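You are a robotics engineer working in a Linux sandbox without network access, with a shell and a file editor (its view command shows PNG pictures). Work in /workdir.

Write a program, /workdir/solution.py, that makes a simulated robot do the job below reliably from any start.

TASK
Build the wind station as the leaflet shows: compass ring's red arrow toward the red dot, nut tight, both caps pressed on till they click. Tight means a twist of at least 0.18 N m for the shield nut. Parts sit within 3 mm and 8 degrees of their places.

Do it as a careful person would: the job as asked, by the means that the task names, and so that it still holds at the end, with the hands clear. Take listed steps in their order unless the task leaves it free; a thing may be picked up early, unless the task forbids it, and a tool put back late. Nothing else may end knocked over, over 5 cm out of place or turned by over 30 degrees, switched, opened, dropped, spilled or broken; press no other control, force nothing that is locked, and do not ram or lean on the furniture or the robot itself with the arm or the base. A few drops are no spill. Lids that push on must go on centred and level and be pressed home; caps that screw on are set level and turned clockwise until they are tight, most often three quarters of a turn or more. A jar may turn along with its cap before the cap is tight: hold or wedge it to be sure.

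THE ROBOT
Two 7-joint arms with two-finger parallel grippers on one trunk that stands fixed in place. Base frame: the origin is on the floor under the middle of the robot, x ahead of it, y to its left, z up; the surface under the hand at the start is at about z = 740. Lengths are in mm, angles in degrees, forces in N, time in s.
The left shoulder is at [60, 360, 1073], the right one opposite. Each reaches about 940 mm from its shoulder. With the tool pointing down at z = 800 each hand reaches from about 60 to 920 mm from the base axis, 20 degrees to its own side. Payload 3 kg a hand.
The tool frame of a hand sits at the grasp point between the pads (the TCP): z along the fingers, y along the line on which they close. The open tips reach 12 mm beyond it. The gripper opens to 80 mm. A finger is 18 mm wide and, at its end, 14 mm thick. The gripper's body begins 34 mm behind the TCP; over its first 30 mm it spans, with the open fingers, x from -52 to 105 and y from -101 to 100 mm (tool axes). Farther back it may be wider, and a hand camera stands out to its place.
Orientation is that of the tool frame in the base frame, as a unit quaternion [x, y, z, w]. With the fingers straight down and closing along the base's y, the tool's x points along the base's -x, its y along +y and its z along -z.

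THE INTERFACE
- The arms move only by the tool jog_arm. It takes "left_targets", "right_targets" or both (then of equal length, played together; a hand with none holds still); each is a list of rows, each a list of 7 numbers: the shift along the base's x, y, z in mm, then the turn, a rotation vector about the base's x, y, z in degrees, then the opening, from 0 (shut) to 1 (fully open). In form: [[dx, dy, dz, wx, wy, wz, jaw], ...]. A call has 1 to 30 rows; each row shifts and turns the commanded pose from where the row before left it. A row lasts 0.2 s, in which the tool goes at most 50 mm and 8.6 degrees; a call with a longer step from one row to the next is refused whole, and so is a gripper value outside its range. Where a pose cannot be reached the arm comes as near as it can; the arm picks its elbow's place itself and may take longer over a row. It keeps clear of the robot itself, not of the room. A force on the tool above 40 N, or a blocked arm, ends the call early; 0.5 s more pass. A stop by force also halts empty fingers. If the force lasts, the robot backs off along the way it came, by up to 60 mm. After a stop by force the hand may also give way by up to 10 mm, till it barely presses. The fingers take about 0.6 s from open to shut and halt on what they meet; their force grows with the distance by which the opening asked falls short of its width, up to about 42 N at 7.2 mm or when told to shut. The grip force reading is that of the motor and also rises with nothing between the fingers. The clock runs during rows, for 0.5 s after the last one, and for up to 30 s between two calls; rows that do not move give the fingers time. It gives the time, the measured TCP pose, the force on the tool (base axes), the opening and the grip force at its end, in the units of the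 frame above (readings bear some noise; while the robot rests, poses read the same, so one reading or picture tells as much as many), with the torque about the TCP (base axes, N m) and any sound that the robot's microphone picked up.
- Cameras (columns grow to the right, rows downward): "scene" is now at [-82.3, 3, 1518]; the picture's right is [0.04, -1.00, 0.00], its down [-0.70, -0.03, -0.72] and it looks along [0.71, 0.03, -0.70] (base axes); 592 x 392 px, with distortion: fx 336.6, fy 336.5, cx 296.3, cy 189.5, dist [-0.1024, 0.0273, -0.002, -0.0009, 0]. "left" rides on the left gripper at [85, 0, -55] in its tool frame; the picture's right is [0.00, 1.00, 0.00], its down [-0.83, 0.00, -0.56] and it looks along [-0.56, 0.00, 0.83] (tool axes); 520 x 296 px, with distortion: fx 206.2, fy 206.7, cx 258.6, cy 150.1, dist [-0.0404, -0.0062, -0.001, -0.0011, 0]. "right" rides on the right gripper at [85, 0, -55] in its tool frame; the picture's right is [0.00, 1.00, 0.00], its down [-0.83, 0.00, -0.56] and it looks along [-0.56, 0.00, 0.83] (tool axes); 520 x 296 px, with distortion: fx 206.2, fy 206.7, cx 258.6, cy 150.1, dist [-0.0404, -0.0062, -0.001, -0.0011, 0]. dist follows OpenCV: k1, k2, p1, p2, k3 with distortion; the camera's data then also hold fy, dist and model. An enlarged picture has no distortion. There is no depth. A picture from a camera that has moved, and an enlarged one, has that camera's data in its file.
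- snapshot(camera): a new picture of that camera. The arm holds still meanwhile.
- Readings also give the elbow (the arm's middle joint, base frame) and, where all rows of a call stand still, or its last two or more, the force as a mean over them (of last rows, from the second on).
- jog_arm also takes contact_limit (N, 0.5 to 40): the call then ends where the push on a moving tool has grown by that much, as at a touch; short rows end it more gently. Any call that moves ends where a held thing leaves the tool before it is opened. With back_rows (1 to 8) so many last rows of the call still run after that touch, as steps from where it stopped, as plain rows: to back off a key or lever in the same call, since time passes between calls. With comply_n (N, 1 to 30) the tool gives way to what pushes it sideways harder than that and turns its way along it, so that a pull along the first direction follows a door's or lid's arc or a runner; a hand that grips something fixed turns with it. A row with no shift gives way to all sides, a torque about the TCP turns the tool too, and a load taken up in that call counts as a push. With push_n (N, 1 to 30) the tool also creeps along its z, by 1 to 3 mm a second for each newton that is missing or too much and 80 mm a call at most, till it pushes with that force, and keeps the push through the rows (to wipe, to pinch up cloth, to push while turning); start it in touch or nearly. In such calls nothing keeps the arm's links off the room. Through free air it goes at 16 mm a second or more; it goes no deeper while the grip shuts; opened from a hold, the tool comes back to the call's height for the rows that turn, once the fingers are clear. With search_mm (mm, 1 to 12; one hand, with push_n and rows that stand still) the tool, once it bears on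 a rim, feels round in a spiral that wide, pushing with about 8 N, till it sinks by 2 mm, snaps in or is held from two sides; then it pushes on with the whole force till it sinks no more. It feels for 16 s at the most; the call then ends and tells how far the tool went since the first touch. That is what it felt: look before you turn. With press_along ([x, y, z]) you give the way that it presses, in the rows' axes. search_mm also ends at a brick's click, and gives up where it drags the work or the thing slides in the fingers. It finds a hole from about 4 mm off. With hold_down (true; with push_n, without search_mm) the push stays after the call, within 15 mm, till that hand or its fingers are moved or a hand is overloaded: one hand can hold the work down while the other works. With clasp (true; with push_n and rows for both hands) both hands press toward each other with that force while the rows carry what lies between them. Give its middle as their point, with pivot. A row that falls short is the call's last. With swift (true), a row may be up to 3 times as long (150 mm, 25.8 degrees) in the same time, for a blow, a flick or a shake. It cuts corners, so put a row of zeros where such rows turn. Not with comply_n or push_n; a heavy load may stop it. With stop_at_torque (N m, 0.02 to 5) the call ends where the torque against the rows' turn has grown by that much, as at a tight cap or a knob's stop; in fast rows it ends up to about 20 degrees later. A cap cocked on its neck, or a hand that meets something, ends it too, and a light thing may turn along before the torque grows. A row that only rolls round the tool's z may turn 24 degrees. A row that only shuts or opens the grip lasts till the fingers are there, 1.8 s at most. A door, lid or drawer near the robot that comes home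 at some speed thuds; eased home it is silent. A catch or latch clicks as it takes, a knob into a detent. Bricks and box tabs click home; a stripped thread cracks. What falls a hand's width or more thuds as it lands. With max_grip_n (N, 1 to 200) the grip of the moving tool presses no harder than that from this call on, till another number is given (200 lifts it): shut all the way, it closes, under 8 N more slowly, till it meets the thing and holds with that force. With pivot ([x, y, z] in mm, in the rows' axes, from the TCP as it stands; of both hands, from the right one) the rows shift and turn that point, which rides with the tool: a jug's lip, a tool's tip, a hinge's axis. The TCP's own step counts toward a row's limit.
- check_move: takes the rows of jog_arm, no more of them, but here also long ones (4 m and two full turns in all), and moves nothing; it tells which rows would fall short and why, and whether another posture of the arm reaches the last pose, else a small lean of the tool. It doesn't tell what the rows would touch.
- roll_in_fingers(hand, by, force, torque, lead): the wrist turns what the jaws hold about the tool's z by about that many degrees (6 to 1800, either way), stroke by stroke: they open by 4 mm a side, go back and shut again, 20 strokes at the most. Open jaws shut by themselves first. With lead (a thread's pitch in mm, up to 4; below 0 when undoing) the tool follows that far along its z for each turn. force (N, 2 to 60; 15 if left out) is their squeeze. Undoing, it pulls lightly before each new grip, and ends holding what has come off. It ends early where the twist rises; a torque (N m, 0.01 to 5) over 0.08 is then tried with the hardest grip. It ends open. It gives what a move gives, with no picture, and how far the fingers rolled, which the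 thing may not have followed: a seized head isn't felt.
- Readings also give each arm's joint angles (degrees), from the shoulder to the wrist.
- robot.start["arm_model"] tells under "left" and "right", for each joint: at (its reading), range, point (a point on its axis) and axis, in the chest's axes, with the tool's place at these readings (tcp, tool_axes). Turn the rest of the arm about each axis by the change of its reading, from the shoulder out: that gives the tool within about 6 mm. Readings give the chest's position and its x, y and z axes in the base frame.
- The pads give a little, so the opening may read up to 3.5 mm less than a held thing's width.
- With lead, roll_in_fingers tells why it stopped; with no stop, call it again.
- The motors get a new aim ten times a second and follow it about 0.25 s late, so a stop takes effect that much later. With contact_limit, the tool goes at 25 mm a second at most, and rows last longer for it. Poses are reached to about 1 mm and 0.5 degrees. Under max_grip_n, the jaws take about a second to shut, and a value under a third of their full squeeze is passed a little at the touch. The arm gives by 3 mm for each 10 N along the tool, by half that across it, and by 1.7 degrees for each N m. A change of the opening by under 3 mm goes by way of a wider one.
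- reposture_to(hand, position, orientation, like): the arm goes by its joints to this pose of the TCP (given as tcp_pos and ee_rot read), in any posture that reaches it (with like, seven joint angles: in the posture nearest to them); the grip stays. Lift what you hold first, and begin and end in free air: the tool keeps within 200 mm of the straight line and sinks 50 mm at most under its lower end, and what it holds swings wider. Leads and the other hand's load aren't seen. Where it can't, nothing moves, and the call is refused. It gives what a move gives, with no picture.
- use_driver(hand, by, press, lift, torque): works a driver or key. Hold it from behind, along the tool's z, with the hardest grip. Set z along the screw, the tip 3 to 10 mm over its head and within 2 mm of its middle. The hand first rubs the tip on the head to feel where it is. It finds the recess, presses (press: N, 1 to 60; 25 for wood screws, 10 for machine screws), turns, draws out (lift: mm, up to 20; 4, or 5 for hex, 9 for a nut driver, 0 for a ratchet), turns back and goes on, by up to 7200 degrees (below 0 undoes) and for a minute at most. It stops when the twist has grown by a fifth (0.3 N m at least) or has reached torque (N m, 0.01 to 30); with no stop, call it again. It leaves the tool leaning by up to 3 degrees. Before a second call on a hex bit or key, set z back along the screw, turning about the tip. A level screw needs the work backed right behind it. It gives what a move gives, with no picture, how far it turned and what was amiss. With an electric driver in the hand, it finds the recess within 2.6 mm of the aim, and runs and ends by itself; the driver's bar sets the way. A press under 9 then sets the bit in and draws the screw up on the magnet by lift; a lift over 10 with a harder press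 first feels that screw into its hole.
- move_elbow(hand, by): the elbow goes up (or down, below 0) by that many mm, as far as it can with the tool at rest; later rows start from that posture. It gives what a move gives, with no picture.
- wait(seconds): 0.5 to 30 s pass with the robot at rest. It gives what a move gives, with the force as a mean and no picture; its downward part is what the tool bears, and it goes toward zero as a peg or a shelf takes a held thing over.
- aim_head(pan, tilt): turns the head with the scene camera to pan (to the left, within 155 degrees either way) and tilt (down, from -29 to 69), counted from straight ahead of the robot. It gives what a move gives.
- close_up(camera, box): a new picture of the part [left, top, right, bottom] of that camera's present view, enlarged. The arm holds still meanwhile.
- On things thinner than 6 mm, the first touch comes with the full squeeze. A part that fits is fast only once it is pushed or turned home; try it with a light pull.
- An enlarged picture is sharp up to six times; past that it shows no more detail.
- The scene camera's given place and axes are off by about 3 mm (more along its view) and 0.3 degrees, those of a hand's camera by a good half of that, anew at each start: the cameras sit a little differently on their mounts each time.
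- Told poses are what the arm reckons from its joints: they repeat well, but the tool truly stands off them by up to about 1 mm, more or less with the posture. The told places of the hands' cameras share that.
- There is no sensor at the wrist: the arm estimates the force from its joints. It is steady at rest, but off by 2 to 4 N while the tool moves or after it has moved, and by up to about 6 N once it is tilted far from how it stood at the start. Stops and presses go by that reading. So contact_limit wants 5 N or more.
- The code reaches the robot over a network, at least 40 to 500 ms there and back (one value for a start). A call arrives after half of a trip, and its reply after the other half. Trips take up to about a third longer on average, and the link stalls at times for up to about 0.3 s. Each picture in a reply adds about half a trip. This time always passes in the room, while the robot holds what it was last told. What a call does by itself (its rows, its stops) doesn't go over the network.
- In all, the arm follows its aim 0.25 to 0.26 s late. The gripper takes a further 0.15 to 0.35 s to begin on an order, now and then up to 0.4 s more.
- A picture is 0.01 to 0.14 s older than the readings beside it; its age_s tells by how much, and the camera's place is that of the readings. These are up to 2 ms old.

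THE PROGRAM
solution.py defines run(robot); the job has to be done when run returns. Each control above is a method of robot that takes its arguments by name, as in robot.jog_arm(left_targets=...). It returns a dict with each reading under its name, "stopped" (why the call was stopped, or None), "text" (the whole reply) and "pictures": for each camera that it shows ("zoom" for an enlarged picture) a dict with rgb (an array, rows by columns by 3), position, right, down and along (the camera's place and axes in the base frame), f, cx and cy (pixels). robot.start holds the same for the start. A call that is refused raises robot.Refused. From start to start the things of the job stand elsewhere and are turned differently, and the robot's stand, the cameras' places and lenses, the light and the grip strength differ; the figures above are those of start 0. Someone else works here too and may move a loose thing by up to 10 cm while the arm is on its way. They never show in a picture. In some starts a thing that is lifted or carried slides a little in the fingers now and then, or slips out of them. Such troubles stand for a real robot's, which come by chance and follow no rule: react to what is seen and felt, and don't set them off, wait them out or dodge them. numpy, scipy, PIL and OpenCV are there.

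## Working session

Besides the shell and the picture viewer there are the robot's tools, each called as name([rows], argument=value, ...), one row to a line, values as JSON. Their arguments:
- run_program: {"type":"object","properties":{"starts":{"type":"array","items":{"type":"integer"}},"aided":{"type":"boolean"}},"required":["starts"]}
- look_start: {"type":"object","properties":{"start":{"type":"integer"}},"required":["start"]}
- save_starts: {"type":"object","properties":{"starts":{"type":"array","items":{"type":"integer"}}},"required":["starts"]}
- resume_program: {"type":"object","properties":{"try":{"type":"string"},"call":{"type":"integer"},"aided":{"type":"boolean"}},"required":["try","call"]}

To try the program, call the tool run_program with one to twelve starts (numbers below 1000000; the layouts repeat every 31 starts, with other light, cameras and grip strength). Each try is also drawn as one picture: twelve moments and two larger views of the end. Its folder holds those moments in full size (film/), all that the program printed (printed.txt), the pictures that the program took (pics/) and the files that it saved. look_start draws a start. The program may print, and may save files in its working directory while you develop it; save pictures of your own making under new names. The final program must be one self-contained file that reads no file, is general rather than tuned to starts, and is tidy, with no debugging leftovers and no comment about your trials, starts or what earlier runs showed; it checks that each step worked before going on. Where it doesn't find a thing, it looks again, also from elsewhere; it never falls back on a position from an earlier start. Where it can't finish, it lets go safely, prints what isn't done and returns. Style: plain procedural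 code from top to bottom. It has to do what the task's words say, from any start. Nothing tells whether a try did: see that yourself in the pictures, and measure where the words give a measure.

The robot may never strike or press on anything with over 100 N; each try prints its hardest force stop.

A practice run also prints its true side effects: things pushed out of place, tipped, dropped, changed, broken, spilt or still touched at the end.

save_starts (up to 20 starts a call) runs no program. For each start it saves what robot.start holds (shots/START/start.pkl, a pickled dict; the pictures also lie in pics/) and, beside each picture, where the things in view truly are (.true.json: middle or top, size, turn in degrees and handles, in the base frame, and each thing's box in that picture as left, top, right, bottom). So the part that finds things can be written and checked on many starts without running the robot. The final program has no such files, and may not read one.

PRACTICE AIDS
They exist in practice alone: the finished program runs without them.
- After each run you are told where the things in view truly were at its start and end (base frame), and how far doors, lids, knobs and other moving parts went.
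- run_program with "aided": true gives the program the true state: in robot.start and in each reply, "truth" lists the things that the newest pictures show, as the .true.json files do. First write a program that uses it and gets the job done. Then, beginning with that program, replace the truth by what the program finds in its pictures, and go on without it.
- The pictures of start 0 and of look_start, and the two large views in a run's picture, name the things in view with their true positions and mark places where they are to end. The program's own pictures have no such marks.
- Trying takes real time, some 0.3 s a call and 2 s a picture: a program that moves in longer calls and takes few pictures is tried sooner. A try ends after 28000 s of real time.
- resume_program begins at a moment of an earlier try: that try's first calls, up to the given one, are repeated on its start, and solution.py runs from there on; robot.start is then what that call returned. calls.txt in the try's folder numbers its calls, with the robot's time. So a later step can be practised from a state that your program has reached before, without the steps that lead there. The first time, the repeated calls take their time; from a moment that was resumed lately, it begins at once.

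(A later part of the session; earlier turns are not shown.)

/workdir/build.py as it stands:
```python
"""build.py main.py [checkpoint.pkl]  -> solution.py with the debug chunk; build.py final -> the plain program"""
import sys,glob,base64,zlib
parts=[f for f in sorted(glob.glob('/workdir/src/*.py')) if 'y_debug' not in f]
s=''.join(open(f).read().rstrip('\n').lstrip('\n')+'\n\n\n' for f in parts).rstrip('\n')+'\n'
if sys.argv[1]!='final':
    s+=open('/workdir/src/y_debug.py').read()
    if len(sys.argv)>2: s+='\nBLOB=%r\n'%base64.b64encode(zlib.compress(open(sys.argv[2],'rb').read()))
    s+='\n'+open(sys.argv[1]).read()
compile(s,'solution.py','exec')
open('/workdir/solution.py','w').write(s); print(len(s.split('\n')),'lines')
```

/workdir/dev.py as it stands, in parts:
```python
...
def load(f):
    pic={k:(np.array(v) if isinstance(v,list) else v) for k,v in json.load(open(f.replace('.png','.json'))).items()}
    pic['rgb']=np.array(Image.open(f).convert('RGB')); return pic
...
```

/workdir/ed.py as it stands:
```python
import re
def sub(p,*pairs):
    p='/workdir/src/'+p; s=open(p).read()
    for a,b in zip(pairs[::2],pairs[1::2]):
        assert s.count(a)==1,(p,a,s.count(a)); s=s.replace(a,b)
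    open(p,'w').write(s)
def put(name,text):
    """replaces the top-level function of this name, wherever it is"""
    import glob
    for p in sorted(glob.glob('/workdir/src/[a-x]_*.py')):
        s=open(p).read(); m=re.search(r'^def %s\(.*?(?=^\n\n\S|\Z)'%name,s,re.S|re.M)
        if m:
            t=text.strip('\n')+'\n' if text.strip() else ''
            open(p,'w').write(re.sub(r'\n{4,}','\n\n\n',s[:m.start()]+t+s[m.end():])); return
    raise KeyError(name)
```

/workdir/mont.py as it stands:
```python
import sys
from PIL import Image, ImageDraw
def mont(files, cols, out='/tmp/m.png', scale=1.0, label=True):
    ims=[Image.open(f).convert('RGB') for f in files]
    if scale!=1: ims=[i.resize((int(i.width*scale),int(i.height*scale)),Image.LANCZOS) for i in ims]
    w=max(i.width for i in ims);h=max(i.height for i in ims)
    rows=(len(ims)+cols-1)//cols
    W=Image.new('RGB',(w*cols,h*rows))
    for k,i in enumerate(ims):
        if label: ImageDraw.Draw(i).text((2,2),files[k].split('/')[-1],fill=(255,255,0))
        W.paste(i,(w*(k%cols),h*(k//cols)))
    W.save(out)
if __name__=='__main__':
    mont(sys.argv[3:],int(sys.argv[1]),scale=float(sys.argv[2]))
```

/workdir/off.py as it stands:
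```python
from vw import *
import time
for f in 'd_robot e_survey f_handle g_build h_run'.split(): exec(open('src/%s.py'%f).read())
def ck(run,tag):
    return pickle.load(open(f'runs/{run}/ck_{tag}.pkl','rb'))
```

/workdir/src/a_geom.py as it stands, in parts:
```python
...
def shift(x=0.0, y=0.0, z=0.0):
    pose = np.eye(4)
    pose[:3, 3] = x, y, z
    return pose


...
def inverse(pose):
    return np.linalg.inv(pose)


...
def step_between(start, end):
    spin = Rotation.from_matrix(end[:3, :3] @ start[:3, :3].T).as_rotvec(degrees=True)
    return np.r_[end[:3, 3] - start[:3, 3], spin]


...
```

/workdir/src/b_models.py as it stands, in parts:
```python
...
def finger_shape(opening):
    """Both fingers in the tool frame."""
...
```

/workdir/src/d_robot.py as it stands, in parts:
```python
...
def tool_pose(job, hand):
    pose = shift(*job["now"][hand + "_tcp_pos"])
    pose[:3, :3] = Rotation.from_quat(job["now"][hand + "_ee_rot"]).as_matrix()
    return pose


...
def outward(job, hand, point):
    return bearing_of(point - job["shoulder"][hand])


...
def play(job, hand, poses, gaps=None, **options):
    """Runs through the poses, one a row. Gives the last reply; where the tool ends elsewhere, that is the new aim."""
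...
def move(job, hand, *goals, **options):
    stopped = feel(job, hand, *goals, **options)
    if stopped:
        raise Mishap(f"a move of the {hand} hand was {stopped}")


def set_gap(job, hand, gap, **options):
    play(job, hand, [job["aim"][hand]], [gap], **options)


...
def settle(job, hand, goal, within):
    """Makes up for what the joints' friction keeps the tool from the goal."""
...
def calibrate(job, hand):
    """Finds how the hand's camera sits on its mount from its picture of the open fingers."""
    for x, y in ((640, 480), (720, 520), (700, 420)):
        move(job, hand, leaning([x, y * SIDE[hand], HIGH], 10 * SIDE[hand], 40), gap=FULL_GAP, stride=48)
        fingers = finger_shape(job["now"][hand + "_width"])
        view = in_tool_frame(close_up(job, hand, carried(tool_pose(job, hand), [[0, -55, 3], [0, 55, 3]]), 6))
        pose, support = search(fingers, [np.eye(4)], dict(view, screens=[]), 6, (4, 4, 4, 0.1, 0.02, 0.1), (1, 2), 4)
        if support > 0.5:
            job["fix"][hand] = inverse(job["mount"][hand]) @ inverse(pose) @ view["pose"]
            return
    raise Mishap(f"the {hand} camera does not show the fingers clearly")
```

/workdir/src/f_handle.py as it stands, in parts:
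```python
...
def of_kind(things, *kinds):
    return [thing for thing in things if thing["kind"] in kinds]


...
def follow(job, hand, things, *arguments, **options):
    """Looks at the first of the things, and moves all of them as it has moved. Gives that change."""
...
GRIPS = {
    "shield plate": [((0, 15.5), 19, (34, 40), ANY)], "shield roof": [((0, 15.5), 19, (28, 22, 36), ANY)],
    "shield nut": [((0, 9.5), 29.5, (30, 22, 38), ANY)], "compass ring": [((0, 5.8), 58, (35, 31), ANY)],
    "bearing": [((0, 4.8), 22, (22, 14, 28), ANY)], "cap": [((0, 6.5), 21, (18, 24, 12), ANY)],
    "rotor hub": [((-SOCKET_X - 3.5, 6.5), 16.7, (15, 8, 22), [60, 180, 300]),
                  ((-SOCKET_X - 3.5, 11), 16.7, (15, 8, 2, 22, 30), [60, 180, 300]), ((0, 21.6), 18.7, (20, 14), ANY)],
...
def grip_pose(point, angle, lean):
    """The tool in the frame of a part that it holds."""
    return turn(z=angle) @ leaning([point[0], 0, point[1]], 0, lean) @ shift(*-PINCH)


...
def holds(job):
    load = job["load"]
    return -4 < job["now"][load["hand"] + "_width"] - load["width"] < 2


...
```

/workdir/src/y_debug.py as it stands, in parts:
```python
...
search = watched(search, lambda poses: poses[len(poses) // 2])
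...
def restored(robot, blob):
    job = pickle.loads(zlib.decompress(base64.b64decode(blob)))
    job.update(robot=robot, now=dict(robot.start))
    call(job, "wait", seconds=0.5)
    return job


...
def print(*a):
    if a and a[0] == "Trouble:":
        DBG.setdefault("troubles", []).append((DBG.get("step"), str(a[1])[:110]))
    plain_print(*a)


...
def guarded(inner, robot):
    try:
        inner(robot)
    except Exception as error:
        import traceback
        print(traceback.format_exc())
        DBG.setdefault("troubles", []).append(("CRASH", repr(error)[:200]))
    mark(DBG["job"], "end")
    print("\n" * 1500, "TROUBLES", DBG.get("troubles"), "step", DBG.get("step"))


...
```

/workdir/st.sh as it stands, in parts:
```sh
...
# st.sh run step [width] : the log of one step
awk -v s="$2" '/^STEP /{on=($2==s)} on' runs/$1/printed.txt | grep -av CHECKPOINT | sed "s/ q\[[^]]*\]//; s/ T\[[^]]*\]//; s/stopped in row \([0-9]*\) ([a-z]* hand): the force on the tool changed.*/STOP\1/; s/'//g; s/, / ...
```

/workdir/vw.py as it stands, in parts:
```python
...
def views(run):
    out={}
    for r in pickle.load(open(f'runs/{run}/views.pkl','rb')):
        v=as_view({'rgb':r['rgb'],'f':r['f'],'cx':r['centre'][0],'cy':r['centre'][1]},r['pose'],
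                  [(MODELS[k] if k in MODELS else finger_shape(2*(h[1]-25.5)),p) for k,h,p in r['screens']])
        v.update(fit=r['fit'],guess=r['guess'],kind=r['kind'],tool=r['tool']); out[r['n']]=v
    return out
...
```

View /tmp/m.png

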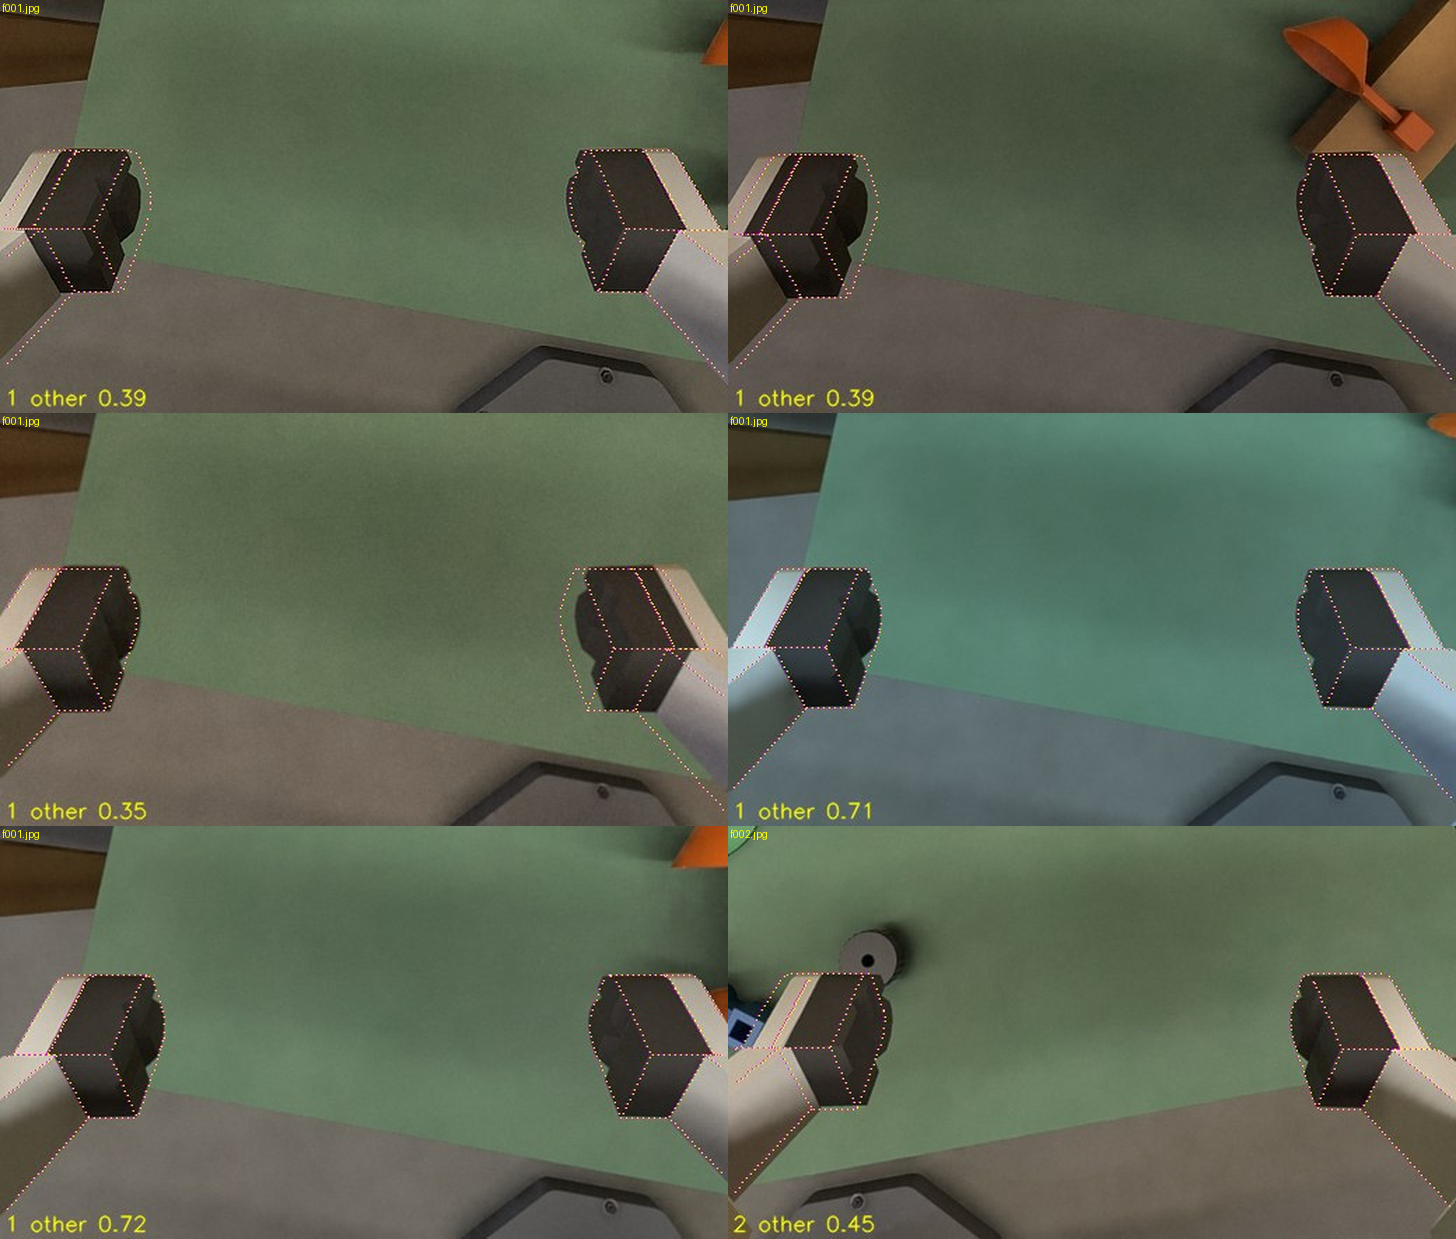

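```bash
cd /workdir && cat vw.py && cat > d18.py <<'E'
from off import *
for s in (2,4,5,6,8,9,10,11):
    V=views(f'015_start{s}')
    for n in (1,2,3):
        v=V[n] if n in V else None
        if v is None or v['kind']!='other': continue
        t=time.time()
        pose,q=search(finger_shape(80),[shift(x) for x in np.arange(-7.5,8,1.5)],dict(v,screens=[]),7,(4,4,4,.1,.02,.1),(1,2),6)
        print(s,n,round(q,2),pose[:3,3].round(2),'cam',(inverse(pose)@v['pose'])[:3,3].round(1),'told',v['pose'][:3,3].round(1),round(time.time()-t,1))
E
python3 d18.py; for s in 4 5 10 11; do echo == $s; awk '/^STEP /{on=($2==6)} on' runs/015_start$s/printed.txt | grep -av CHECKPOINT | sed "s/ q\[[^]]*\]//; s/, /,/g; s/^ *//" | tail -n 27 | cut -c1-150 | grep -av "FIT\|>>" | tail -n 24; done
```

```text
from dims import *
def views(run):
    out={}
    for r in pickle.load(open(f'runs/{run}/views.pkl','rb')):
        v=as_view({'rgb':r['rgb'],'f':r['f'],'cx':r['centre'][0],'cy':r['centre'][1]},r['pose'],
                  [(MODELS[k] if k in MODELS else finger_shape(2*(h[1]-25.5)),p) for k,h,p in r['screens']])
        v.update(fit=r['fit'],guess=r['guess'],kind=r['kind'],tool=r['tool']); out[r['n']]=v
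    return out
def P(pose):
    r = Rotation.from_matrix(pose[:3, :3]).as_euler("ZYX", degrees=True)
    return "[%.2f %.2f %.2f | y%.1f p%.1f r%.1f]" % (*pose[:3, 3], *r)
2 1 0.66 [ 2.25 -1.88 -1.12] cam [ 82.4   1.4 -54. ] told [ 84.6  -0.5 -55.1] 0.5
2 2 0.69 [ 2.25 -1.9  -1.15] cam [ 82.3   1.4 -53.9] told [ 84.6  -0.5 -55.1] 0.4
2 3 0.67 [ 2.25 -1.89 -1.14] cam [ 82.4   1.4 -54. ] told [ 84.6  -0.5 -55.1] 0.4
4 1 0.72 [-1.01 -0.69  0.19] cam [ 87.1   0.8 -55.7] told [ 86.1   0.1 -55.5] 0.4
4 2 0.71 [-0.08  0.25 -1.51] cam [ 85.5  -0.1 -53. ] told [ 85.4   0.2 -54.5] 0.4
5 1 0.73 [0.43 0.88 2.33] cam [ 84.   -0.1 -57.4] told [ 84.4   0.8 -55.1] 0.4
5 2 0.64 [-0.72 -0.96  0.59] cam [ 85.4   0.8 -55.3] told [ 84.7  -0.1 -54.7] 0.4
6 1 0.66 [ 2.49 -1.78 -1.71] cam [ 83.4   1.2 -53.6] told [ 85.9  -0.6 -55.3] 0.5
6 2 0.65 [ 2.5  -1.79 -1.7 ] cam [ 83.4   1.2 -53.6] told [ 85.9  -0.6 -55.3] 0.4
6 3 0.66 [ 2.48 -1.78 -1.7 ] cam [ 83.4   1.2 -53.6] told [ 85.9  -0.6 -55.3] 0.4
8 1 0.7 [ 3.36 -1.11 -2.62] cam [ 82.3   0.2 -52.7] told [ 85.7  -0.9 -55.3] 0.4
8 2 0.71 [ 3.37 -1.12 -2.65] cam [ 82.3   0.2 -52.6] told [ 85.7  -0.9 -55.3] 0.5
8 3 0.7 [ 3.37 -1.1  -2.62] cam [ 82.3   0.2 -52.7] told [ 85.7  -0.9 -55.3] 0.4
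9 1 0.71 [ 1.4   2.31 -1.17] cam [ 82.5  -2.3 -54.3] told [ 83.9   0.  -55.5] 0.5
9 2 0.7 [-2.46 -0.13  4.45] cam [ 87.2   0.1 -58.8] told [ 84.7   0.  -54.3] 0.4
9 3 0.72 [-2.45 -0.14  4.43] cam [ 87.2   0.1 -58.7] told [ 84.7   0.  -54.3] 0.4
10 1 0.7 [-0.18 -1.76  1.82] cam [ 85.3   0.1 -57.4] told [ 85.1  -1.7 -55.6] 0.4
10 2 0.7 [ 1.54 -0.15 -0.88] cam [ 83.8  -0.2 -53.3] told [ 85.3  -0.3 -54.2] 0.4
11 1 0.71 [-1.16 -1.02  0.11] cam [ 85.7  -0.1 -55.7] told [ 84.6  -1.2 -55.6] 0.5
11 2 0.72 [1.21 2.06 0.53] cam [ 83.9  -2.2 -55. ] told [ 85.1  -0.1 -54.5] 0.5
== 4
403.3 r jog [829.2,-31.7,862.6] F[1.3,0.1,0.7] T[0.14,0.16,0.22] w38.0 g0  
406.6 r jog [829.3,-32.1,862.2] F[4.5,-1.1,1.6] T[0.09,0.45,0.05] w28.0 g37 {'stop_at_torque': 0.27} 
410.5 r jog [829.4,-32.1,862.1] F[1.2,0.3,0.5] T[0.05,0.25,0.23] w38.0 g0  
413.9 r jog [829.5,-32.2,861.7] F[3.8,-0.6,1.9] T[-0.48,0.48,0.11] w28.0 g36 {'stop_at_torque': 0.27} 
418.3 r jog [829.3,-33.0,860.5] F[1.9,-0.3,-0.5] T[0.15,0.2,0.22] w38.0 g0  
421.4 r jog [828.5,-32.1,860.9] F[1.7,1.7,1.4] T[0.06,0.38,-0.22] w28.0 g36 {'stop_at_torque': 0.27} stopped in row 8 (right hand): the torque grew by
422.9 r jog [828.6,-32.4,861.0] F[1.8,0.5,1.1] T[0.18,0.24,0.26] w37.8 g0  
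426.2 r jog [828.9,-33.0,861.0] F[2.0,-1.2,-0.7] T[0.24,0.3,0.39] w37.8 g0  
428.4 r jog [829.2,-32.4,860.9] F[-7.9,-7.4,5.3] T[0.18,0.42,0.36] w28.0 g35 {'stop_at_torque': 0.27} stopped in row 5 (right hand): the torque grew b
430.4 r jog [829.2,-32.4,860.9] F[0.8,0.7,0.3] T[0.19,0.13,0.29] w38.0 g0  
432.6 r jog [828.0,-32.4,860.5] F[1.0,0.2,0.6] T[0.33,0.28,0.26] w38.0 g0  
434.1 r jog [828.2,-32.8,860.5] F[2.7,-1.5,0.4] T[0.27,0.2,0.26] w28.0 g36  
435.5 r wai [828.2,-32.8,860.5] F[3.4,-0.9,0.3] T[0.07,0.06,0.49] w28.0 g36 {'seconds': 0.5} 
436.8 r jog [828.3,-32.8,860.5] F[2.1,-1.5,-0.1] T[0.17,0.1,0.71] w28.0 g36  
438.1 r jog [828.3,-32.7,860.5] F[1.6,-1.6,0.8] T[0.25,0.31,0.44] w28.2 g36  
439.5 r jog [828.3,-32.6,860.5] F[1.5,-1.8,1.1] T[0.06,0.3,0.45] w28.5 g36  
440.8 r jog [828.4,-32.6,860.5] F[2.5,0.0,1.3] T[0.18,0.3,0.55] w28.8 g36  
442.1 r jog [828.8,-32.4,860.5] F[0.8,-1.5,1.8] T[0.02,0.27,0.5] w29.0 g36  
443.4 r jog [829.0,-32.3,860.6] F[3.8,1.3,0.1] T[-0.1,0.1,0.53] w29.0 g36  
444.8 r wai [829.0,-32.3,860.5] F[2.6,-0.2,0.3] T[0.08,0.08,0.31] w29.0 g36 {'seconds': 0.5} 
446.7 r jog [828.7,-31.7,860.5] F[2.0,0.7,0.0] T[0.06,0.21,0.35] w38.0 g0  
448.1 r wai [828.8,-31.9,860.5] F[2.0,0.7,0.0] T[0.03,0.22,0.37] w38.0 g0 {'seconds': 0.5} 
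449.8 r jog [828.7,-32.3,895.4] F[0.9,1.4,-0.7] T[-0.06,0.16,0.19] w38.0 g0  
451.2 r wai [828.7,-32.2,895.4] F[0.9,1.1,-0.7] T[-0.03,0.19,0.24] w38.0 g0 {'seconds': 0.5} 
== 5
449.9 r jog [828.6,-32.7,862.7] F[-1.5,-0.2,-0.8] T[-0.05,0.08,0.03] w37.8 g0  
453.3 r jog [828.9,-32.4,862.9] F[2.5,-1.4,1.3] T[0.03,0.1,0.29] w27.9 g39 {'stop_at_torque': 0.27} 
457.1 r jog [828.8,-33.4,862.5] F[0.3,-2.1,-1.6] T[0.09,0.27,0.12] w37.8 g0  
460.4 r jog [828.8,-32.6,862.9] F[3.8,-1.2,1.5] T[0.22,0.13,0.27] w27.9 g39 {'stop_at_torque': 0.27} 
464.1 r jog [828.5,-32.8,863.0] F[-0.5,0.7,0.6] T[-0.25,0.36,-0.06] w37.8 g0  
468.0 r jog [828.8,-32.5,863.3] F[0.8,-0.8,-1.4] T[0.17,0.02,0.09] w27.9 g39 {'stop_at_torque': 0.27} stopped in row 10 (right hand): the torque grew 
469.8 r jog [828.8,-32.5,863.3] F[1.2,-0.5,-0.5] T[0.12,0.01,0.16] w37.8 g0  
474.1 r jog [828.4,-33.9,861.3] F[-1.0,-0.9,1.4] T[-0.08,0.25,-0.14] w37.8 g0  
476.8 r jog [828.4,-33.2,861.4] F[-0.7,-0.1,-0.1] T[0.16,0.04,0.06] w27.9 g39 {'stop_at_torque': 0.27} stopped in row 6 (right hand): the torque grew 
478.4 r jog [828.4,-33.3,861.3] F[-0.5,-1.4,0.0] T[0.05,0.17,0.08] w37.8 g0  
480.8 r jog [828.2,-33.5,860.6] F[-0.9,0.4,0.1] T[-0.15,0.27,0.06] w37.8 g0  
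482.2 r jog [828.1,-33.1,860.5] F[-0.6,-1.3,0.5] T[-0.11,0.31,0.1] w28.5 g39  
483.8 r wai [828.1,-33.1,860.5] F[0.0,-1.7,-0.3] T[0.01,0.32,0.06] w28.5 g39 {'seconds': 0.5} 
485.1 r jog [828.0,-33.1,860.5] F[-0.2,-0.5,0.0] T[-0.2,0.13,0.07] w28.5 g39  
486.5 r jog [827.9,-33.1,860.5] F[1.1,-1.1,0.5] T[-0.04,0.43,-0.05] w28.2 g38  
488.1 r jog [827.7,-33.1,860.5] F[-3.1,-2.6,0.9] T[0.12,0.37,0.33] w27.9 g39  
489.5 r jog [827.9,-33.0,860.6] F[-0.5,-0.7,-0.2] T[-0.22,0.21,0.59] w27.9 g39  
490.9 r jog [827.9,-33.0,860.6] F[-0.2,-1.6,1.1] T[-0.04,0.07,0.63] w27.9 g39  
492.4 r jog [828.0,-33.1,860.5] F[1.4,-0.2,0.6] T[-0.19,0.53,0.48] w27.9 g39  
493.9 r wai [828.0,-33.1,860.5] F[1.5,-1.2,1.0] T[-0.17,0.6,0.41] w27.9 g39 {'seconds': 0.5} 
495.5 r jog [828.0,-33.1,860.5] F[0.2,-0.8,0.2] T[-0.12,0.31,0.21] w37.8 g0  
497.1 r wai [828.0,-33.1,860.6] F[0.1,-0.6,0.7] T[-0.11,0.3,0.24] w37.8 g0 {'seconds': 0.5} 
498.9 r jog [828.2,-34.2,896.0] F[0.2,-1.3,-0.4] T[-0.02,0.25,0.07] w37.8 g0  
500.5 r wai [828.2,-34.1,895.9] F[0.5,-0.4,0.2] T[-0.1,0.34,0.02] w37.8 g0 {'seconds': 0.5} 
== 10
364.3 r jog [828.9,-32.8,862.7] F[3.7,-2.6,-0.7] T[-0.17,-0.27,-0.12] w28.1 g31 {'stop_at_torque': 0.27} 
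367.8 r jog [828.8,-33.3,862.4] F[0.1,0.5,-0.4] T[-0.17,0.02,0.17] w38.0 g0  
371.3 r jog [828.7,-32.7,862.3] F[-3.2,-3.3,0.7] T[-0.02,-0.26,-0.04] w28.1 g31 {'stop_at_torque': 0.27} 
375.2 r jog [829.4,-34.4,861.8] F[0.2,-0.1,-1.5] T[-0.04,-0.01,0.03] w38.0 g0  
376.2 r jog [828.3,-33.9,860.8] F[0.1,1.2,-1.2] T[-0.15,0.13,-0.06] w38.0 g0  
378.6 r jog [828.3,-33.5,860.9] F[-0.8,-4.1,0.9] T[-0.2,-0.29,0.38] w28.1 g31 {'stop_at_torque': 0.27} stopped in row 8 (right hand): the torque grew 
379.8 r jog [828.3,-33.5,860.9] F[0.0,-0.1,-1.2] T[-0.12,-0.22,0.18] w38.0 g0  
382.1 r jog [828.7,-34.1,861.7] F[0.6,0.7,-0.1] T[-0.24,0.15,0.27] w38.0 g0  
384.2 r jog [828.5,-33.6,861.5] F[0.6,3.3,-0.3] T[-0.28,-0.16,-0.31] w27.9 g31 {'stop_at_torque': 0.27} stopped in row 5 (right hand): the torque grew
385.4 r jog [828.2,-34.0,861.4] F[0.6,1.2,-0.1] T[-0.11,-0.09,0.04] w38.0 g0  
386.8 r jog [827.7,-33.6,861.2] F[1.0,0.6,0.3] T[-0.1,0.06,0.13] w38.0 g0  
387.9 r jog [827.5,-34.1,861.0] F[-0.5,-0.1,0.0] T[0.0,0.13,0.22] w28.5 g32  
389.0 r wai [827.6,-34.1,861.0] F[1.2,-0.2,0.1] T[0.09,0.15,-0.03] w28.5 g31 {'seconds': 0.5} 
390.0 r jog [828.0,-33.9,861.0] F[-0.3,-0.5,-0.8] T[0.02,0.08,0.15] w28.3 g30  
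391.0 r jog [828.1,-33.7,861.0] F[1.9,-0.6,0.1] T[-0.13,0.02,0.24] w28.1 g31  
392.0 r jog [828.0,-33.7,861.0] F[0.5,-0.8,-0.4] T[-0.16,-0.11,0.09] w27.9 g31  
393.0 r jog [827.8,-33.7,861.0] F[0.1,-0.5,-0.8] T[-0.14,-0.17,0.49] w27.9 g31  
394.0 r jog [827.9,-33.6,861.0] F[0.6,-1.1,-0.5] T[0.18,-0.12,0.61] w27.9 g31  
395.0 r jog [827.8,-33.6,861.0] F[2.8,-0.2,0.3] T[-0.14,0.01,0.84] w27.9 g31  
396.1 r wai [827.8,-33.6,861.0] F[-1.7,-2.0,-0.3] T[-0.19,-0.05,0.03] w27.9 g31 {'seconds': 0.5} 
397.3 r jog [827.9,-33.5,861.1] F[1.1,-0.5,-1.5] T[0.01,-0.02,0.15] w38.0 g0  
398.4 r wai [827.8,-33.5,861.0] F[1.2,-0.6,-1.3] T[0.02,0.02,0.19] w38.0 g0 {'seconds': 0.5} 
399.8 r jog [827.7,-34.0,895.2] F[-0.3,-0.1,-0.4] T[-0.12,-0.05,0.09] w38.0 g0  
400.9 r wai [827.8,-34.1,895.2] F[-0.3,-0.1,-0.2] T[-0.08,-0.06,0.13] w38.0 g0 {'seconds': 0.5} 
== 11
376.1 r jog [828.5,-33.4,862.6] F[-0.4,1.1,-1.3] T[-0.3,-0.04,-0.06] w37.8 g0  
379.2 r jog [828.7,-32.7,861.8] F[2.6,-1.6,-0.9] T[0.29,-0.04,-0.14] w28.8 g40 {'stop_at_torque': 0.27} 
382.5 r jog [828.6,-33.3,862.7] F[-0.1,0.7,-1.2] T[-0.05,-0.11,0.15] w37.8 g0  
385.6 r jog [828.1,-32.2,863.0] F[-1.6,0.1,0.9] T[-0.22,0.04,-0.12] w28.4 g40 {'stop_at_torque': 0.27} 
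389.7 r jog [828.1,-34.1,861.4] F[0.5,1.9,-1.3] T[-0.45,0.16,0.15] w38.2 g0  
391.6 r jog [828.2,-33.7,861.7] F[-2.6,2.4,-1.3] T[-0.36,-0.11,-0.07] w27.7 g40 {'stop_at_torque': 0.27} stopped in row 3 (right hand): the torque gre
393.2 r jog [828.2,-33.8,861.7] F[0.9,1.3,-2.0] T[-0.25,0.13,0.08] w37.8 g0  
394.9 r jog [828.3,-34.1,861.1] F[-0.5,2.0,-0.7] T[-0.32,-0.03,0.03] w37.8 g0  
396.5 r jog [828.5,-33.6,861.0] F[-1.4,-2.2,-1.1] T[-0.07,0.26,0.1] w28.1 g40 {'stop_at_torque': 0.27} stopped in row 3 (right hand): the torque grew 
397.8 r jog [828.6,-33.7,861.0] F[0.1,-0.3,-1.7] T[-0.23,-0.03,0.24] w38.2 g0  
399.6 r jog [827.7,-34.1,861.3] F[0.2,2.6,-3.3] T[-0.28,-0.08,-0.09] w38.2 g0  
400.9 r jog [827.7,-33.6,861.5] F[0.3,2.4,-1.1] T[-0.46,0.08,0.01] w28.8 g40  
402.1 r wai [827.7,-33.6,861.5] F[-0.1,1.9,-1.7] T[-0.29,0.11,0.0] w28.8 g40 {'seconds': 0.5} 
403.2 r jog [827.7,-33.6,861.5] F[0.4,-0.3,-1.9] T[-0.26,0.12,0.19] w28.8 g40  
404.3 r jog [827.7,-33.7,861.5] F[1.7,-0.9,-2.4] T[0.02,-0.13,0.26] w28.8 g40  
405.4 r jog [827.7,-33.6,861.5] F[-1.3,-1.7,-2.4] T[0.09,-0.32,0.29] w28.8 g40  
406.5 r jog [827.7,-33.5,861.5] F[-1.5,-1.2,-1.6] T[0.09,-0.05,0.25] w28.8 g40  
407.6 r jog [827.6,-33.4,861.5] F[-2.0,-1.9,-1.5] T[-0.02,-0.11,0.05] w28.8 g40  
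408.7 r jog [827.6,-33.4,861.5] F[1.8,0.0,-1.4] T[-0.41,-0.08,0.54] w28.8 g40  
409.9 r wai [827.6,-33.4,861.5] F[0.5,-1.2,-1.9] T[-0.34,0.02,0.06] w28.8 g40 {'seconds': 0.5} 
411.1 r jog [827.7,-33.1,861.7] F[1.9,0.5,-0.8] T[-0.31,0.11,-0.01] w37.8 g0  
412.3 r wai [827.7,-33.3,861.6] F[2.8,0.8,-1.0] T[-0.34,0.16,-0.01] w37.8 g0 {'seconds': 0.5} 
413.8 r jog [827.7,-34.0,896.2] F[0.6,2.7,-2.9] T[-0.24,-0.22,-0.18] w37.8 g0  
415.0 r wai [827.6,-33.9,896.0] F[0.3,2.6,-2.5] T[-0.23,-0.2,-0.18] w37.8 g0 {'seconds': 0.5} 
```

```bash
cd /workdir && for s in 11; do echo == $s; awk '/^STEP /{on=($2==6)} on' runs/015_start$s/printed.txt | grep -av CHECKPOINT | sed "s/, /,/g; s/^ *//; s/ F\[[^]]*\]//" | tail -n 27 | cut -c1-220 | head -n 22; done; grep -a "torque grew" runs/015_start*/calls.txt | head -5; tail -n 5 runs/015_start11/calls.txt | cut -c1-200; for s in 4 5 10 11; do awk '/^STEP /{on=($2==6)} on' runs/015_start$s/printed.txt | grep -a "FIT\|stop_at" | awk '/FIT/{printf "%s ",$8} /stop_at/{printf ($0~/stopped/)?"S":"."}'; echo; done; ls runs/015_start11/ | tail -n 12
```

```text
== 11
376.1 r jog [828.5,-33.4,862.6] T[-0.3,-0.04,-0.06] w37.8 g0 q[8,58,19,78,-1,11,-204]  
379.2 r jog [828.7,-32.7,861.8] T[0.29,-0.04,-0.14] w28.8 g40 q[51,71,-42,59,4,43,-109] {'stop_at_torque': 0.27} 
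382.5 r jog [828.6,-33.3,862.7] T[-0.05,-0.11,0.15] w37.8 g0 q[9,58,19,78,-2,11,-204]  
385.6 r jog [828.1,-32.2,863.0] T[-0.22,0.04,-0.12] w28.4 g40 q[52,71,-43,59,6,43,-110] {'stop_at_torque': 0.27} 
FIT 40 shield nut 0.67 [829.08 -32.88 841.79 | y29.6 p0.0 r0.0] d=[-0.3,-0.6,-0.6,0.0,0.0,0.0] none
389.7 r jog [828.1,-34.1,861.4] T[-0.45,0.16,0.15] w38.2 g0 q[8,58,19,78,-3,10,-204]  
391.6 r jog [828.2,-33.7,861.7] T[-0.36,-0.11,-0.07] w27.7 g40 q[15,56,10,79,-5,8,-187] {'stop_at_torque': 0.27} stopped in row 3 (right hand): the torque grew by the amount asked; the com
393.2 r jog [828.2,-33.8,861.7] T[-0.25,0.13,0.08] w37.8 g0 q[15,56,10,79,-5,8,-188]  
FIT 41 shield nut 0.65 [828.93 -33.28 841.58 | y29.6 p0.0 r0.0] d=[-0.2,-0.4,-0.2,0.0,0.0,0.0] none
394.9 r jog [828.3,-34.1,861.1] T[-0.32,-0.03,0.03] w37.8 g0 q[4,59,24,78,-15,11,-196]  
396.5 r jog [828.5,-33.6,861.0] T[-0.07,0.26,0.1] w28.1 g40 q[5,59,23,78,-14,11,-195] {'stop_at_torque': 0.27} stopped in row 3 (right hand): the torque grew by the amount asked; the com
397.8 r jog [828.6,-33.7,861.0] T[-0.23,-0.03,0.24] w38.2 g0 q[4,59,24,77,-14,11,-195]  
FIT 42 shield nut 0.67 [828.98 -33.26 841.53 | y29.6 p0.0 r0.0] d=[0.0,0.0,-0.1,0.0,0.0,0.0] none
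399.6 r jog [827.7,-34.1,861.3] T[-0.28,-0.08,-0.09] w38.2 g0 q[19,56,4,79,-12,7,-172]  
400.9 r jog [827.7,-33.6,861.5] T[-0.46,0.08,0.01] w28.8 g40 q[19,56,4,79,-12,7,-172]  
402.1 r wai [827.7,-33.6,861.5] T[-0.29,0.11,0.0] w28.8 g40 q[19,56,4,79,-13,7,-172] {'seconds': 0.5} 
403.2 r jog [827.7,-33.6,861.5] T[-0.26,0.12,0.19] w28.8 g40 q[21,56,2,79,-12,8,-169]  
404.3 r jog [827.7,-33.7,861.5] T[0.02,-0.13,0.26] w28.8 g40 q[24,56,-2,79,-12,8,-165]  
405.4 r jog [827.7,-33.6,861.5] T[0.09,-0.32,0.29] w28.8 g40 q[26,56,-4,79,-11,8,-162]  
406.5 r jog [827.7,-33.5,861.5] T[0.09,-0.05,0.25] w28.8 g40 q[28,56,-7,79,-11,8,-158]  
407.6 r jog [827.6,-33.4,861.5] T[-0.02,-0.11,0.05] w28.8 g40 q[30,56,-10,78,-10,9,-154]  
408.7 r jog [827.6,-33.4,861.5] T[-0.41,-0.08,0.54] w28.8 g40 q[32,56,-12,78,-10,10,-152]  
230 512.4 s jog_arm
231 512.6 s close_up
232 516.7 s jog_arm
233 518.5 s jog_arm
234 519.7 s wait
847.77 .....846.23 .....845.09 .....844.26 .....843.05 .....842.31 .....841.19 S841.12 S840.72 
847.75 ..S846.64 ..846.44 ..S846.02 ..845.59 ...S844.52 .844.06 ....S843.43 .....842.41 ....S841.83 S840.76 
847.74 .....846.46 .....845.32 .....844.36 .....843.51 .....842.26 .....841.35 S841.21 S841.31 
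847.68 .....846.55 .....845.64 .....844.37 .....843.40 .....842.43 .....841.79 S841.58 S841.53 
s044.jpg
s045.jpg
s046.jpg
s048.jpg
s049.jpg
s050.jpg
s052.jpg
s053.jpg
s054.jpg
solution.py
truth.pkl
views.pkl
```

```bash
cd /workdir && for s in 4 5 10 11; do awk '/^STEP /{on=($2==6)} on' runs/015_start$s/printed.txt | grep -a "stop_at" | sed 's/.* w\([0-9.]*\) g.*}\( s\)\?.*/\1\2/' | tr '\n' ' '; echo; done; grep -n "41[0-9]\.[0-9] s" runs/015_start11/calls.txt; python3 mont.py 2 1.4 runs/015_start11/f04{0,2}.jpg; cat e.py | head -30
```

```text
28.0 28.0 27.8 27.8 28.0 28.0 28.0 28.0 28.0 28.0 28.0 28.0 28.0 28.0 28.0 28.0 28.0 28.0 28.0 28.0 28.0 28.0 28.0 28.0 28.0 28.0 28.0 28.0 28.0 28.0 28.0 s 28.0 s 
28.8 28.5 28.2 s 29.1 28.8 28.8 28.5 28.2 s 28.8 28.2 27.9 27.9 27.9 27.9 s 27.9 27.9 27.9 27.9 27.9 27.9 s 27.9 27.9 27.9 27.9 27.9 27.9 27.9 27.9 27.9 27.9 s 27.9 s 
28.1 28.1 28.1 28.1 28.1 28.1 28.1 28.1 28.1 27.9 28.1 28.1 28.1 28.1 28.1 28.1 27.9 28.1 28.1 28.1 28.1 28.1 28.1 28.1 28.1 28.1 28.1 28.1 28.1 28.1 28.1 s 27.9 s 
28.8 28.8 29.2 29.2 29.2 29.2 29.2 28.8 28.8 28.4 28.1 27.7 27.7 27.7 28.1 28.1 28.1 28.1 28.1 28.1 28.1 28.1 28.1 28.4 28.4 28.4 28.4 28.8 28.8 28.4 27.7 s 28.1 s 
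187:187 411.1 s jog_arm
188:188 412.3 s wait
189:189 413.8 s jog_arm
190:190 415.0 s wait
191:191 419.3 s jog_arm
192:192 419.5 s close_up
def about(point, angle):
    return shift(*point) @ turn(z=angle) @ shift(*-np.asarray(point))

def inspect(job, hand, part):
    model = MODELS[part["kind"]]
    view = close_up(job, hand, carried(part["pose"], model["corners"]), 6)
    view["screens"] += bodies(job, part)[:1 + len(job["mounted"])]
    turns = (-8, -4, 0, 4, 8) if LOOKS[part["kind"]][1] else (0,)
    poses = [nudged(part["pose"], [0, 0, z, 0, 0, a]) for a in turns for z in (-2, 0, 3)]
    pose, s = search(model, poses, view, 2, (1, 1, 3, 1, 1, 5 * (len(turns) > 1)))
    print("SEEN", part["kind"], P(inverse(job["beam"]["pose"]) @ pose), round(s, 2))
    if "hub" in part["kind"]:
        part["pose"] = nudged(part["pose"], [0, 0, 0, 0, 0, wrapped(yaw_of(pose) - yaw_of(part["pose"]))])

def lower(job, hand, goal, entry, held):
    settle(job, hand, raised(goal, entry + 2), (4, 0, 0, 0))
    print("GOAL", P(goal))
    r = move(job, hand, raised(job["aim"][hand], -9), stride=1.2, contact_limit=6)
    print("PART", P(inverse(job["beam"]["pose"]) @ tool_pose(job, hand) @ held))
    if r["stopped"] and tool_pose(job, hand)[2, 3] > goal[2, 3] + entry - 3:
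        r = play(job, hand, [job["aim"][hand]] * 3, search_mm=2, push_n=6, press_along=[0, 0, -1])
        job["aim"][hand] = tool_pose(job, hand)
        print("PART", P(inverse(job["beam"]["pose"]) @ tool_pose(job, hand) @ held))
    for _ in range(3):
        rest = job["aim"][hand][2, 3] - goal[2, 3]
        if rest < 1:
            break
        r = move(job, hand, raised(job["aim"][hand], -rest), stride=3, contact_limit=8)
        print("PART", P(inverse(job["beam"]["pose"]) @ tool_pose(job, hand) @ held))
```

View /tmp/m.png

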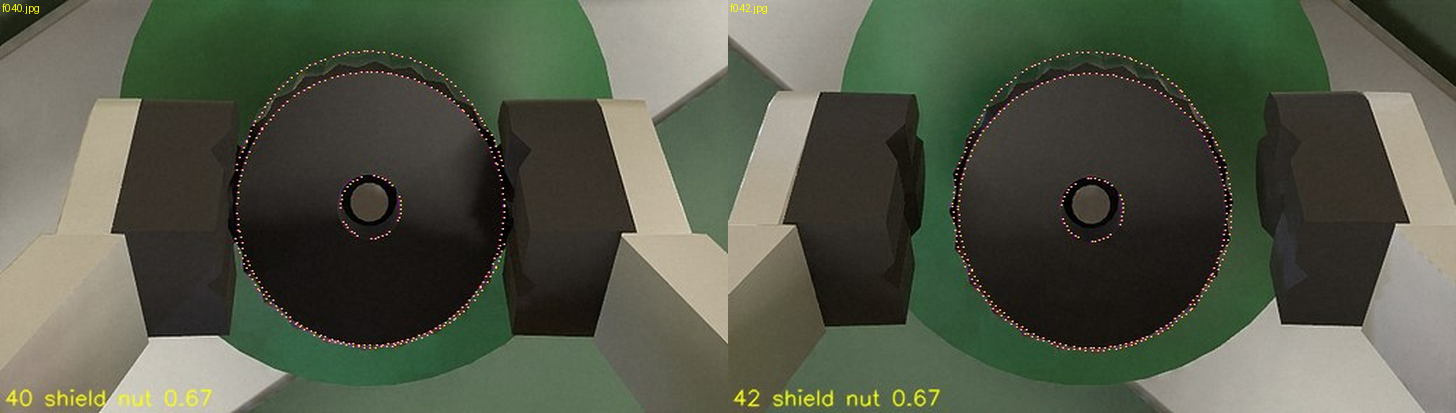

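```bash
cd /workdir && python3 - <<'E'
from ed import *
sub('d_robot.py','''        pose, support = search(fingers, [np.eye(4)], dict(view, screens=[]), 6, (4, 4, 4, 0.1, 0.02, 0.1), (1, 2), 4)
        if support > 0.5:''','''        pose, support = search(fingers, [shift(x) for x in np.arange(-7.5, 8, 1.5)], dict(view, screens=[]), 7,
                               (4, 4, 4, 0.1, 0.02, 0.1), (1, 2), 6)
        if support > 0.5:''')
sub('f_handle.py','''    return -4 < job["now"][load["hand"] + "_width"] - load["width"] < 2''','''    return 0.93 * load["width"] - 3.5 < job["now"][load["hand"] + "_width"] < load["width"] + 2''')
sub('y_debug.py','"\\n" * 1500','"\\n" * 2300')
E
grep -a -A4 "PLAN.*compass" runs/01[45]_start*/printed.txt | grep -a " g[1-9][0-9] " | sed 's/ q\[.*//; s/F\[.*T\[[^]]*\]//' 
cat > e1.py <<'E'
def experiment(robot):
    job = restored(robot, BLOB); hand = "right"
    nut, = of_kind(job["mounted"], "shield nut")
    point = GRIPS["shield nut"][0][0]
    def stroke(tag, gap, grip=200, back=False):
        change = follow(job, hand, [nut], 4, (2, 2, 2, 0, 0, 0))
        axis = shift(*nut["pose"][:3, 3])
        arc = [axis @ grip_pose(point, outward(job, hand, axis[:3, 3]) - angle, 38) for angle in np.arange(-7, 8) * 3.5]
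        if back: arc = arc[::-1]
        move(job, hand, arc[0], gap=38, stride=10)
        settle(job, hand, arc[0], 0.8)
        set_gap(job, hand, gap, max_grip_n=grip)
        out = []
        for pose in arc[1:]:
            play(job, hand, [pose])
            n = job["now"]
            out.append((n["right_wrist_torque"][2], n["right_width"], step_between(pose, tool_pose(job, hand))[5], n["right_grip_force"]))
        set_gap(job, hand, 38)
        out = np.array(out)
        print("RES", tag, "z %.2f" % nut["pose"][2, 3], "Tz %.2f" % out[2:, 0].mean(), "lag %.2f" % out[2:, 2].mean(), "g %.0f" % out[:, 3].mean(), job["heard"])
        print("RES  ", *out[:, 0], "|", *out[:, 1])
    job["heard"] = []
    stroke("open", 38)
    stroke("open", 38)
    stroke("g10", 0, 10)
    stroke("g15", 0, 15)
    stroke("g22", 0, 22)
    stroke("g22", 0, 22)
    stroke("full", 0)
    stroke("full", 0)
    stroke("open", 38)
    stroke("back open", 38, back=True)
    stroke("back full", 0, back=True)
    stroke("full", 0)
    stroke("full", 0)
def run(robot):
    guarded(experiment, robot)
E
python3 build.py e1.py runs/015_start11/ck_07.pkl
```

```text
runs/014_start1/printed.txt-  571.1 r jog [629.0, -179.5, 755.9]  w57.4 g23
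runs/014_start3/printed.txt-  405.5 r jog [616.8, -182.2, 756.4]  w57.0 g31
runs/014_start7/printed.txt-  417.7 r jog [628.3, -197.7, 755.7]  w57.0 g44
runs/015_start10/printed.txt-  409.8 r jog [613.7, -169.3, 756.2]  w52.5 g31
runs/015_start10/printed.txt-  438.7 r jog [616.5, -167.5, 756.2]  w52.5 g31
runs/015_start10/printed.txt-  466.8 r jog [618.3, -168.3, 756.1]  w52.5 g31
runs/015_start11/printed.txt-  425.5 r jog [615.9, -173.9, 755.6]  w52.6 g40
runs/015_start11/printed.txt-  457.1 r jog [616.4, -173.4, 756.5]  w52.6 g40
runs/015_start11/printed.txt-  489.1 r jog [615.8, -175.0, 755.7]  w52.6 g41
runs/015_start11/printed.txt-  518.5 r jog [615.2, -175.7, 755.7]  w52.6 g40
runs/015_start4/printed.txt-  464.1 r jog [643.2, -197.5, 756.6]  w57.2 g36
runs/015_start5/printed.txt-  511.4 r jog [633.8, -174.7, 755.9]  w52.5 g39
runs/015_start5/printed.txt-  545.8 r jog [633.8, -174.5, 757.0]  w52.2 g38
runs/015_start5/printed.txt-  582.3 r jog [633.1, -175.1, 755.9]  w52.5 g39
runs/015_start5/printed.txt-  617.6 r jog [633.6, -175.2, 756.2]  w52.5 g39
1560 lines
```

resume_program(try="015_start11", call=190)

```text
start 11: the program ran to its end; ended at 656 s after 239 calls; force stops 0; side effects: none; picture: runs/016_start11/film.png
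truly, at the start (base frame, mm): spindle bearing middle [618.0, 85.0, 753.0], turned -89.0 degrees; spindle bearing middle [619.0, 35.0, 753.0], turned -89.0 degrees; rotor hub middle [671.0, 155.0, 752.0], turned -91.0 degrees; wind scoop middle [675.0, 268.0, 775.0], turned 101.0 degrees; wind scoop middle [749.0, 283.0, 775.0], turned 101.0 degrees; wind scoop middle [822.0, 297.0, 775.0], turned 101.0 degrees; compass ring middle [616.0, -174.0, 745.0], turned -63.0 degrees; vane hub middle [665.0, -280.0, 752.0], turned -75.0 degrees; vane tail middle [843.0, -402.0, 785.0], turned -69.0 degrees; vane pointer middle [783.0, -413.0, 768.0], turned -69.0 degrees; shield plate middle [716.0, 66.0, 751.0], turned -96.0 degrees; shield plate middle [723.0, -23.0, 751.0], turned -87.0 degrees; shield plate middle [727.0, -132.0, 751.0], turned -107.0 degrees; shield roof middle [765.0, -258.0, 751.0], turned -87.0 degrees; spindle cap middle [620.0, -15.0, 758.0], turned -89.0 degrees; spindle cap middle [622.0, -65.0, 758.0], turned -89.0 degrees
truly, at the end (base frame, mm): spindle bearing middle [618.0, 85.0, 753.0], turned -89.0 degrees; spindle bearing middle [619.0, 35.0, 753.0], turned -89.0 degrees; rotor hub middle [671.0, 155.0, 752.0], turned -91.0 degrees; wind scoop middle [675.0, 268.0, 775.0], turned 101.0 degrees; wind scoop middle [749.0, 283.0, 775.0], turned 101.0 degrees; wind scoop middle [822.0, 297.0, 775.0], turned 101.0 degrees; compass ring middle [616.0, -174.0, 745.0], turned -63.0 degrees; vane hub middle [665.0, -280.0, 752.0], turned -75.0 degrees; vane tail middle [843.0, -402.0, 785.0], turned -69.0 degrees; vane pointer middle [783.0, -413.0, 768.0], turned -69.0 degrees; shield plate middle [829.0, -33.0, 812.0], turned -113.0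 degrees; shield plate middle [829.0, -33.0, 794.0], turned -88.0 degrees; shield plate middle [829.0, -34.0, 776.0], turned -102.0 degrees; shield roof middle [829.0, -33.0, 830.0], turned -74.0 degrees; spindle cap middle [620.0, -15.0, 758.0], turned -89.0 degrees; spindle cap middle [622.0, -65.0, 758.0], turned -89.0 degrees
29.2 29.2
  655.6 r wai [827.4, -33.5, 861.8] F[1.5, -0.8, -1.7] T[-0.04, 0.13, -0.01] w38.2 g0 q[32, 56, -12, 75, -27, 17, -126] {'seconds': 0.5} 
CHECKPOINT end clock 655.6





































































































































































































































































































































































































































































































































































































































































































































































































































































































































































































































































































































































































































































































































































































































































































































































































































































































































































































































































































































































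






















































































































































































































































































































































































































 TROUBLES None step None
```

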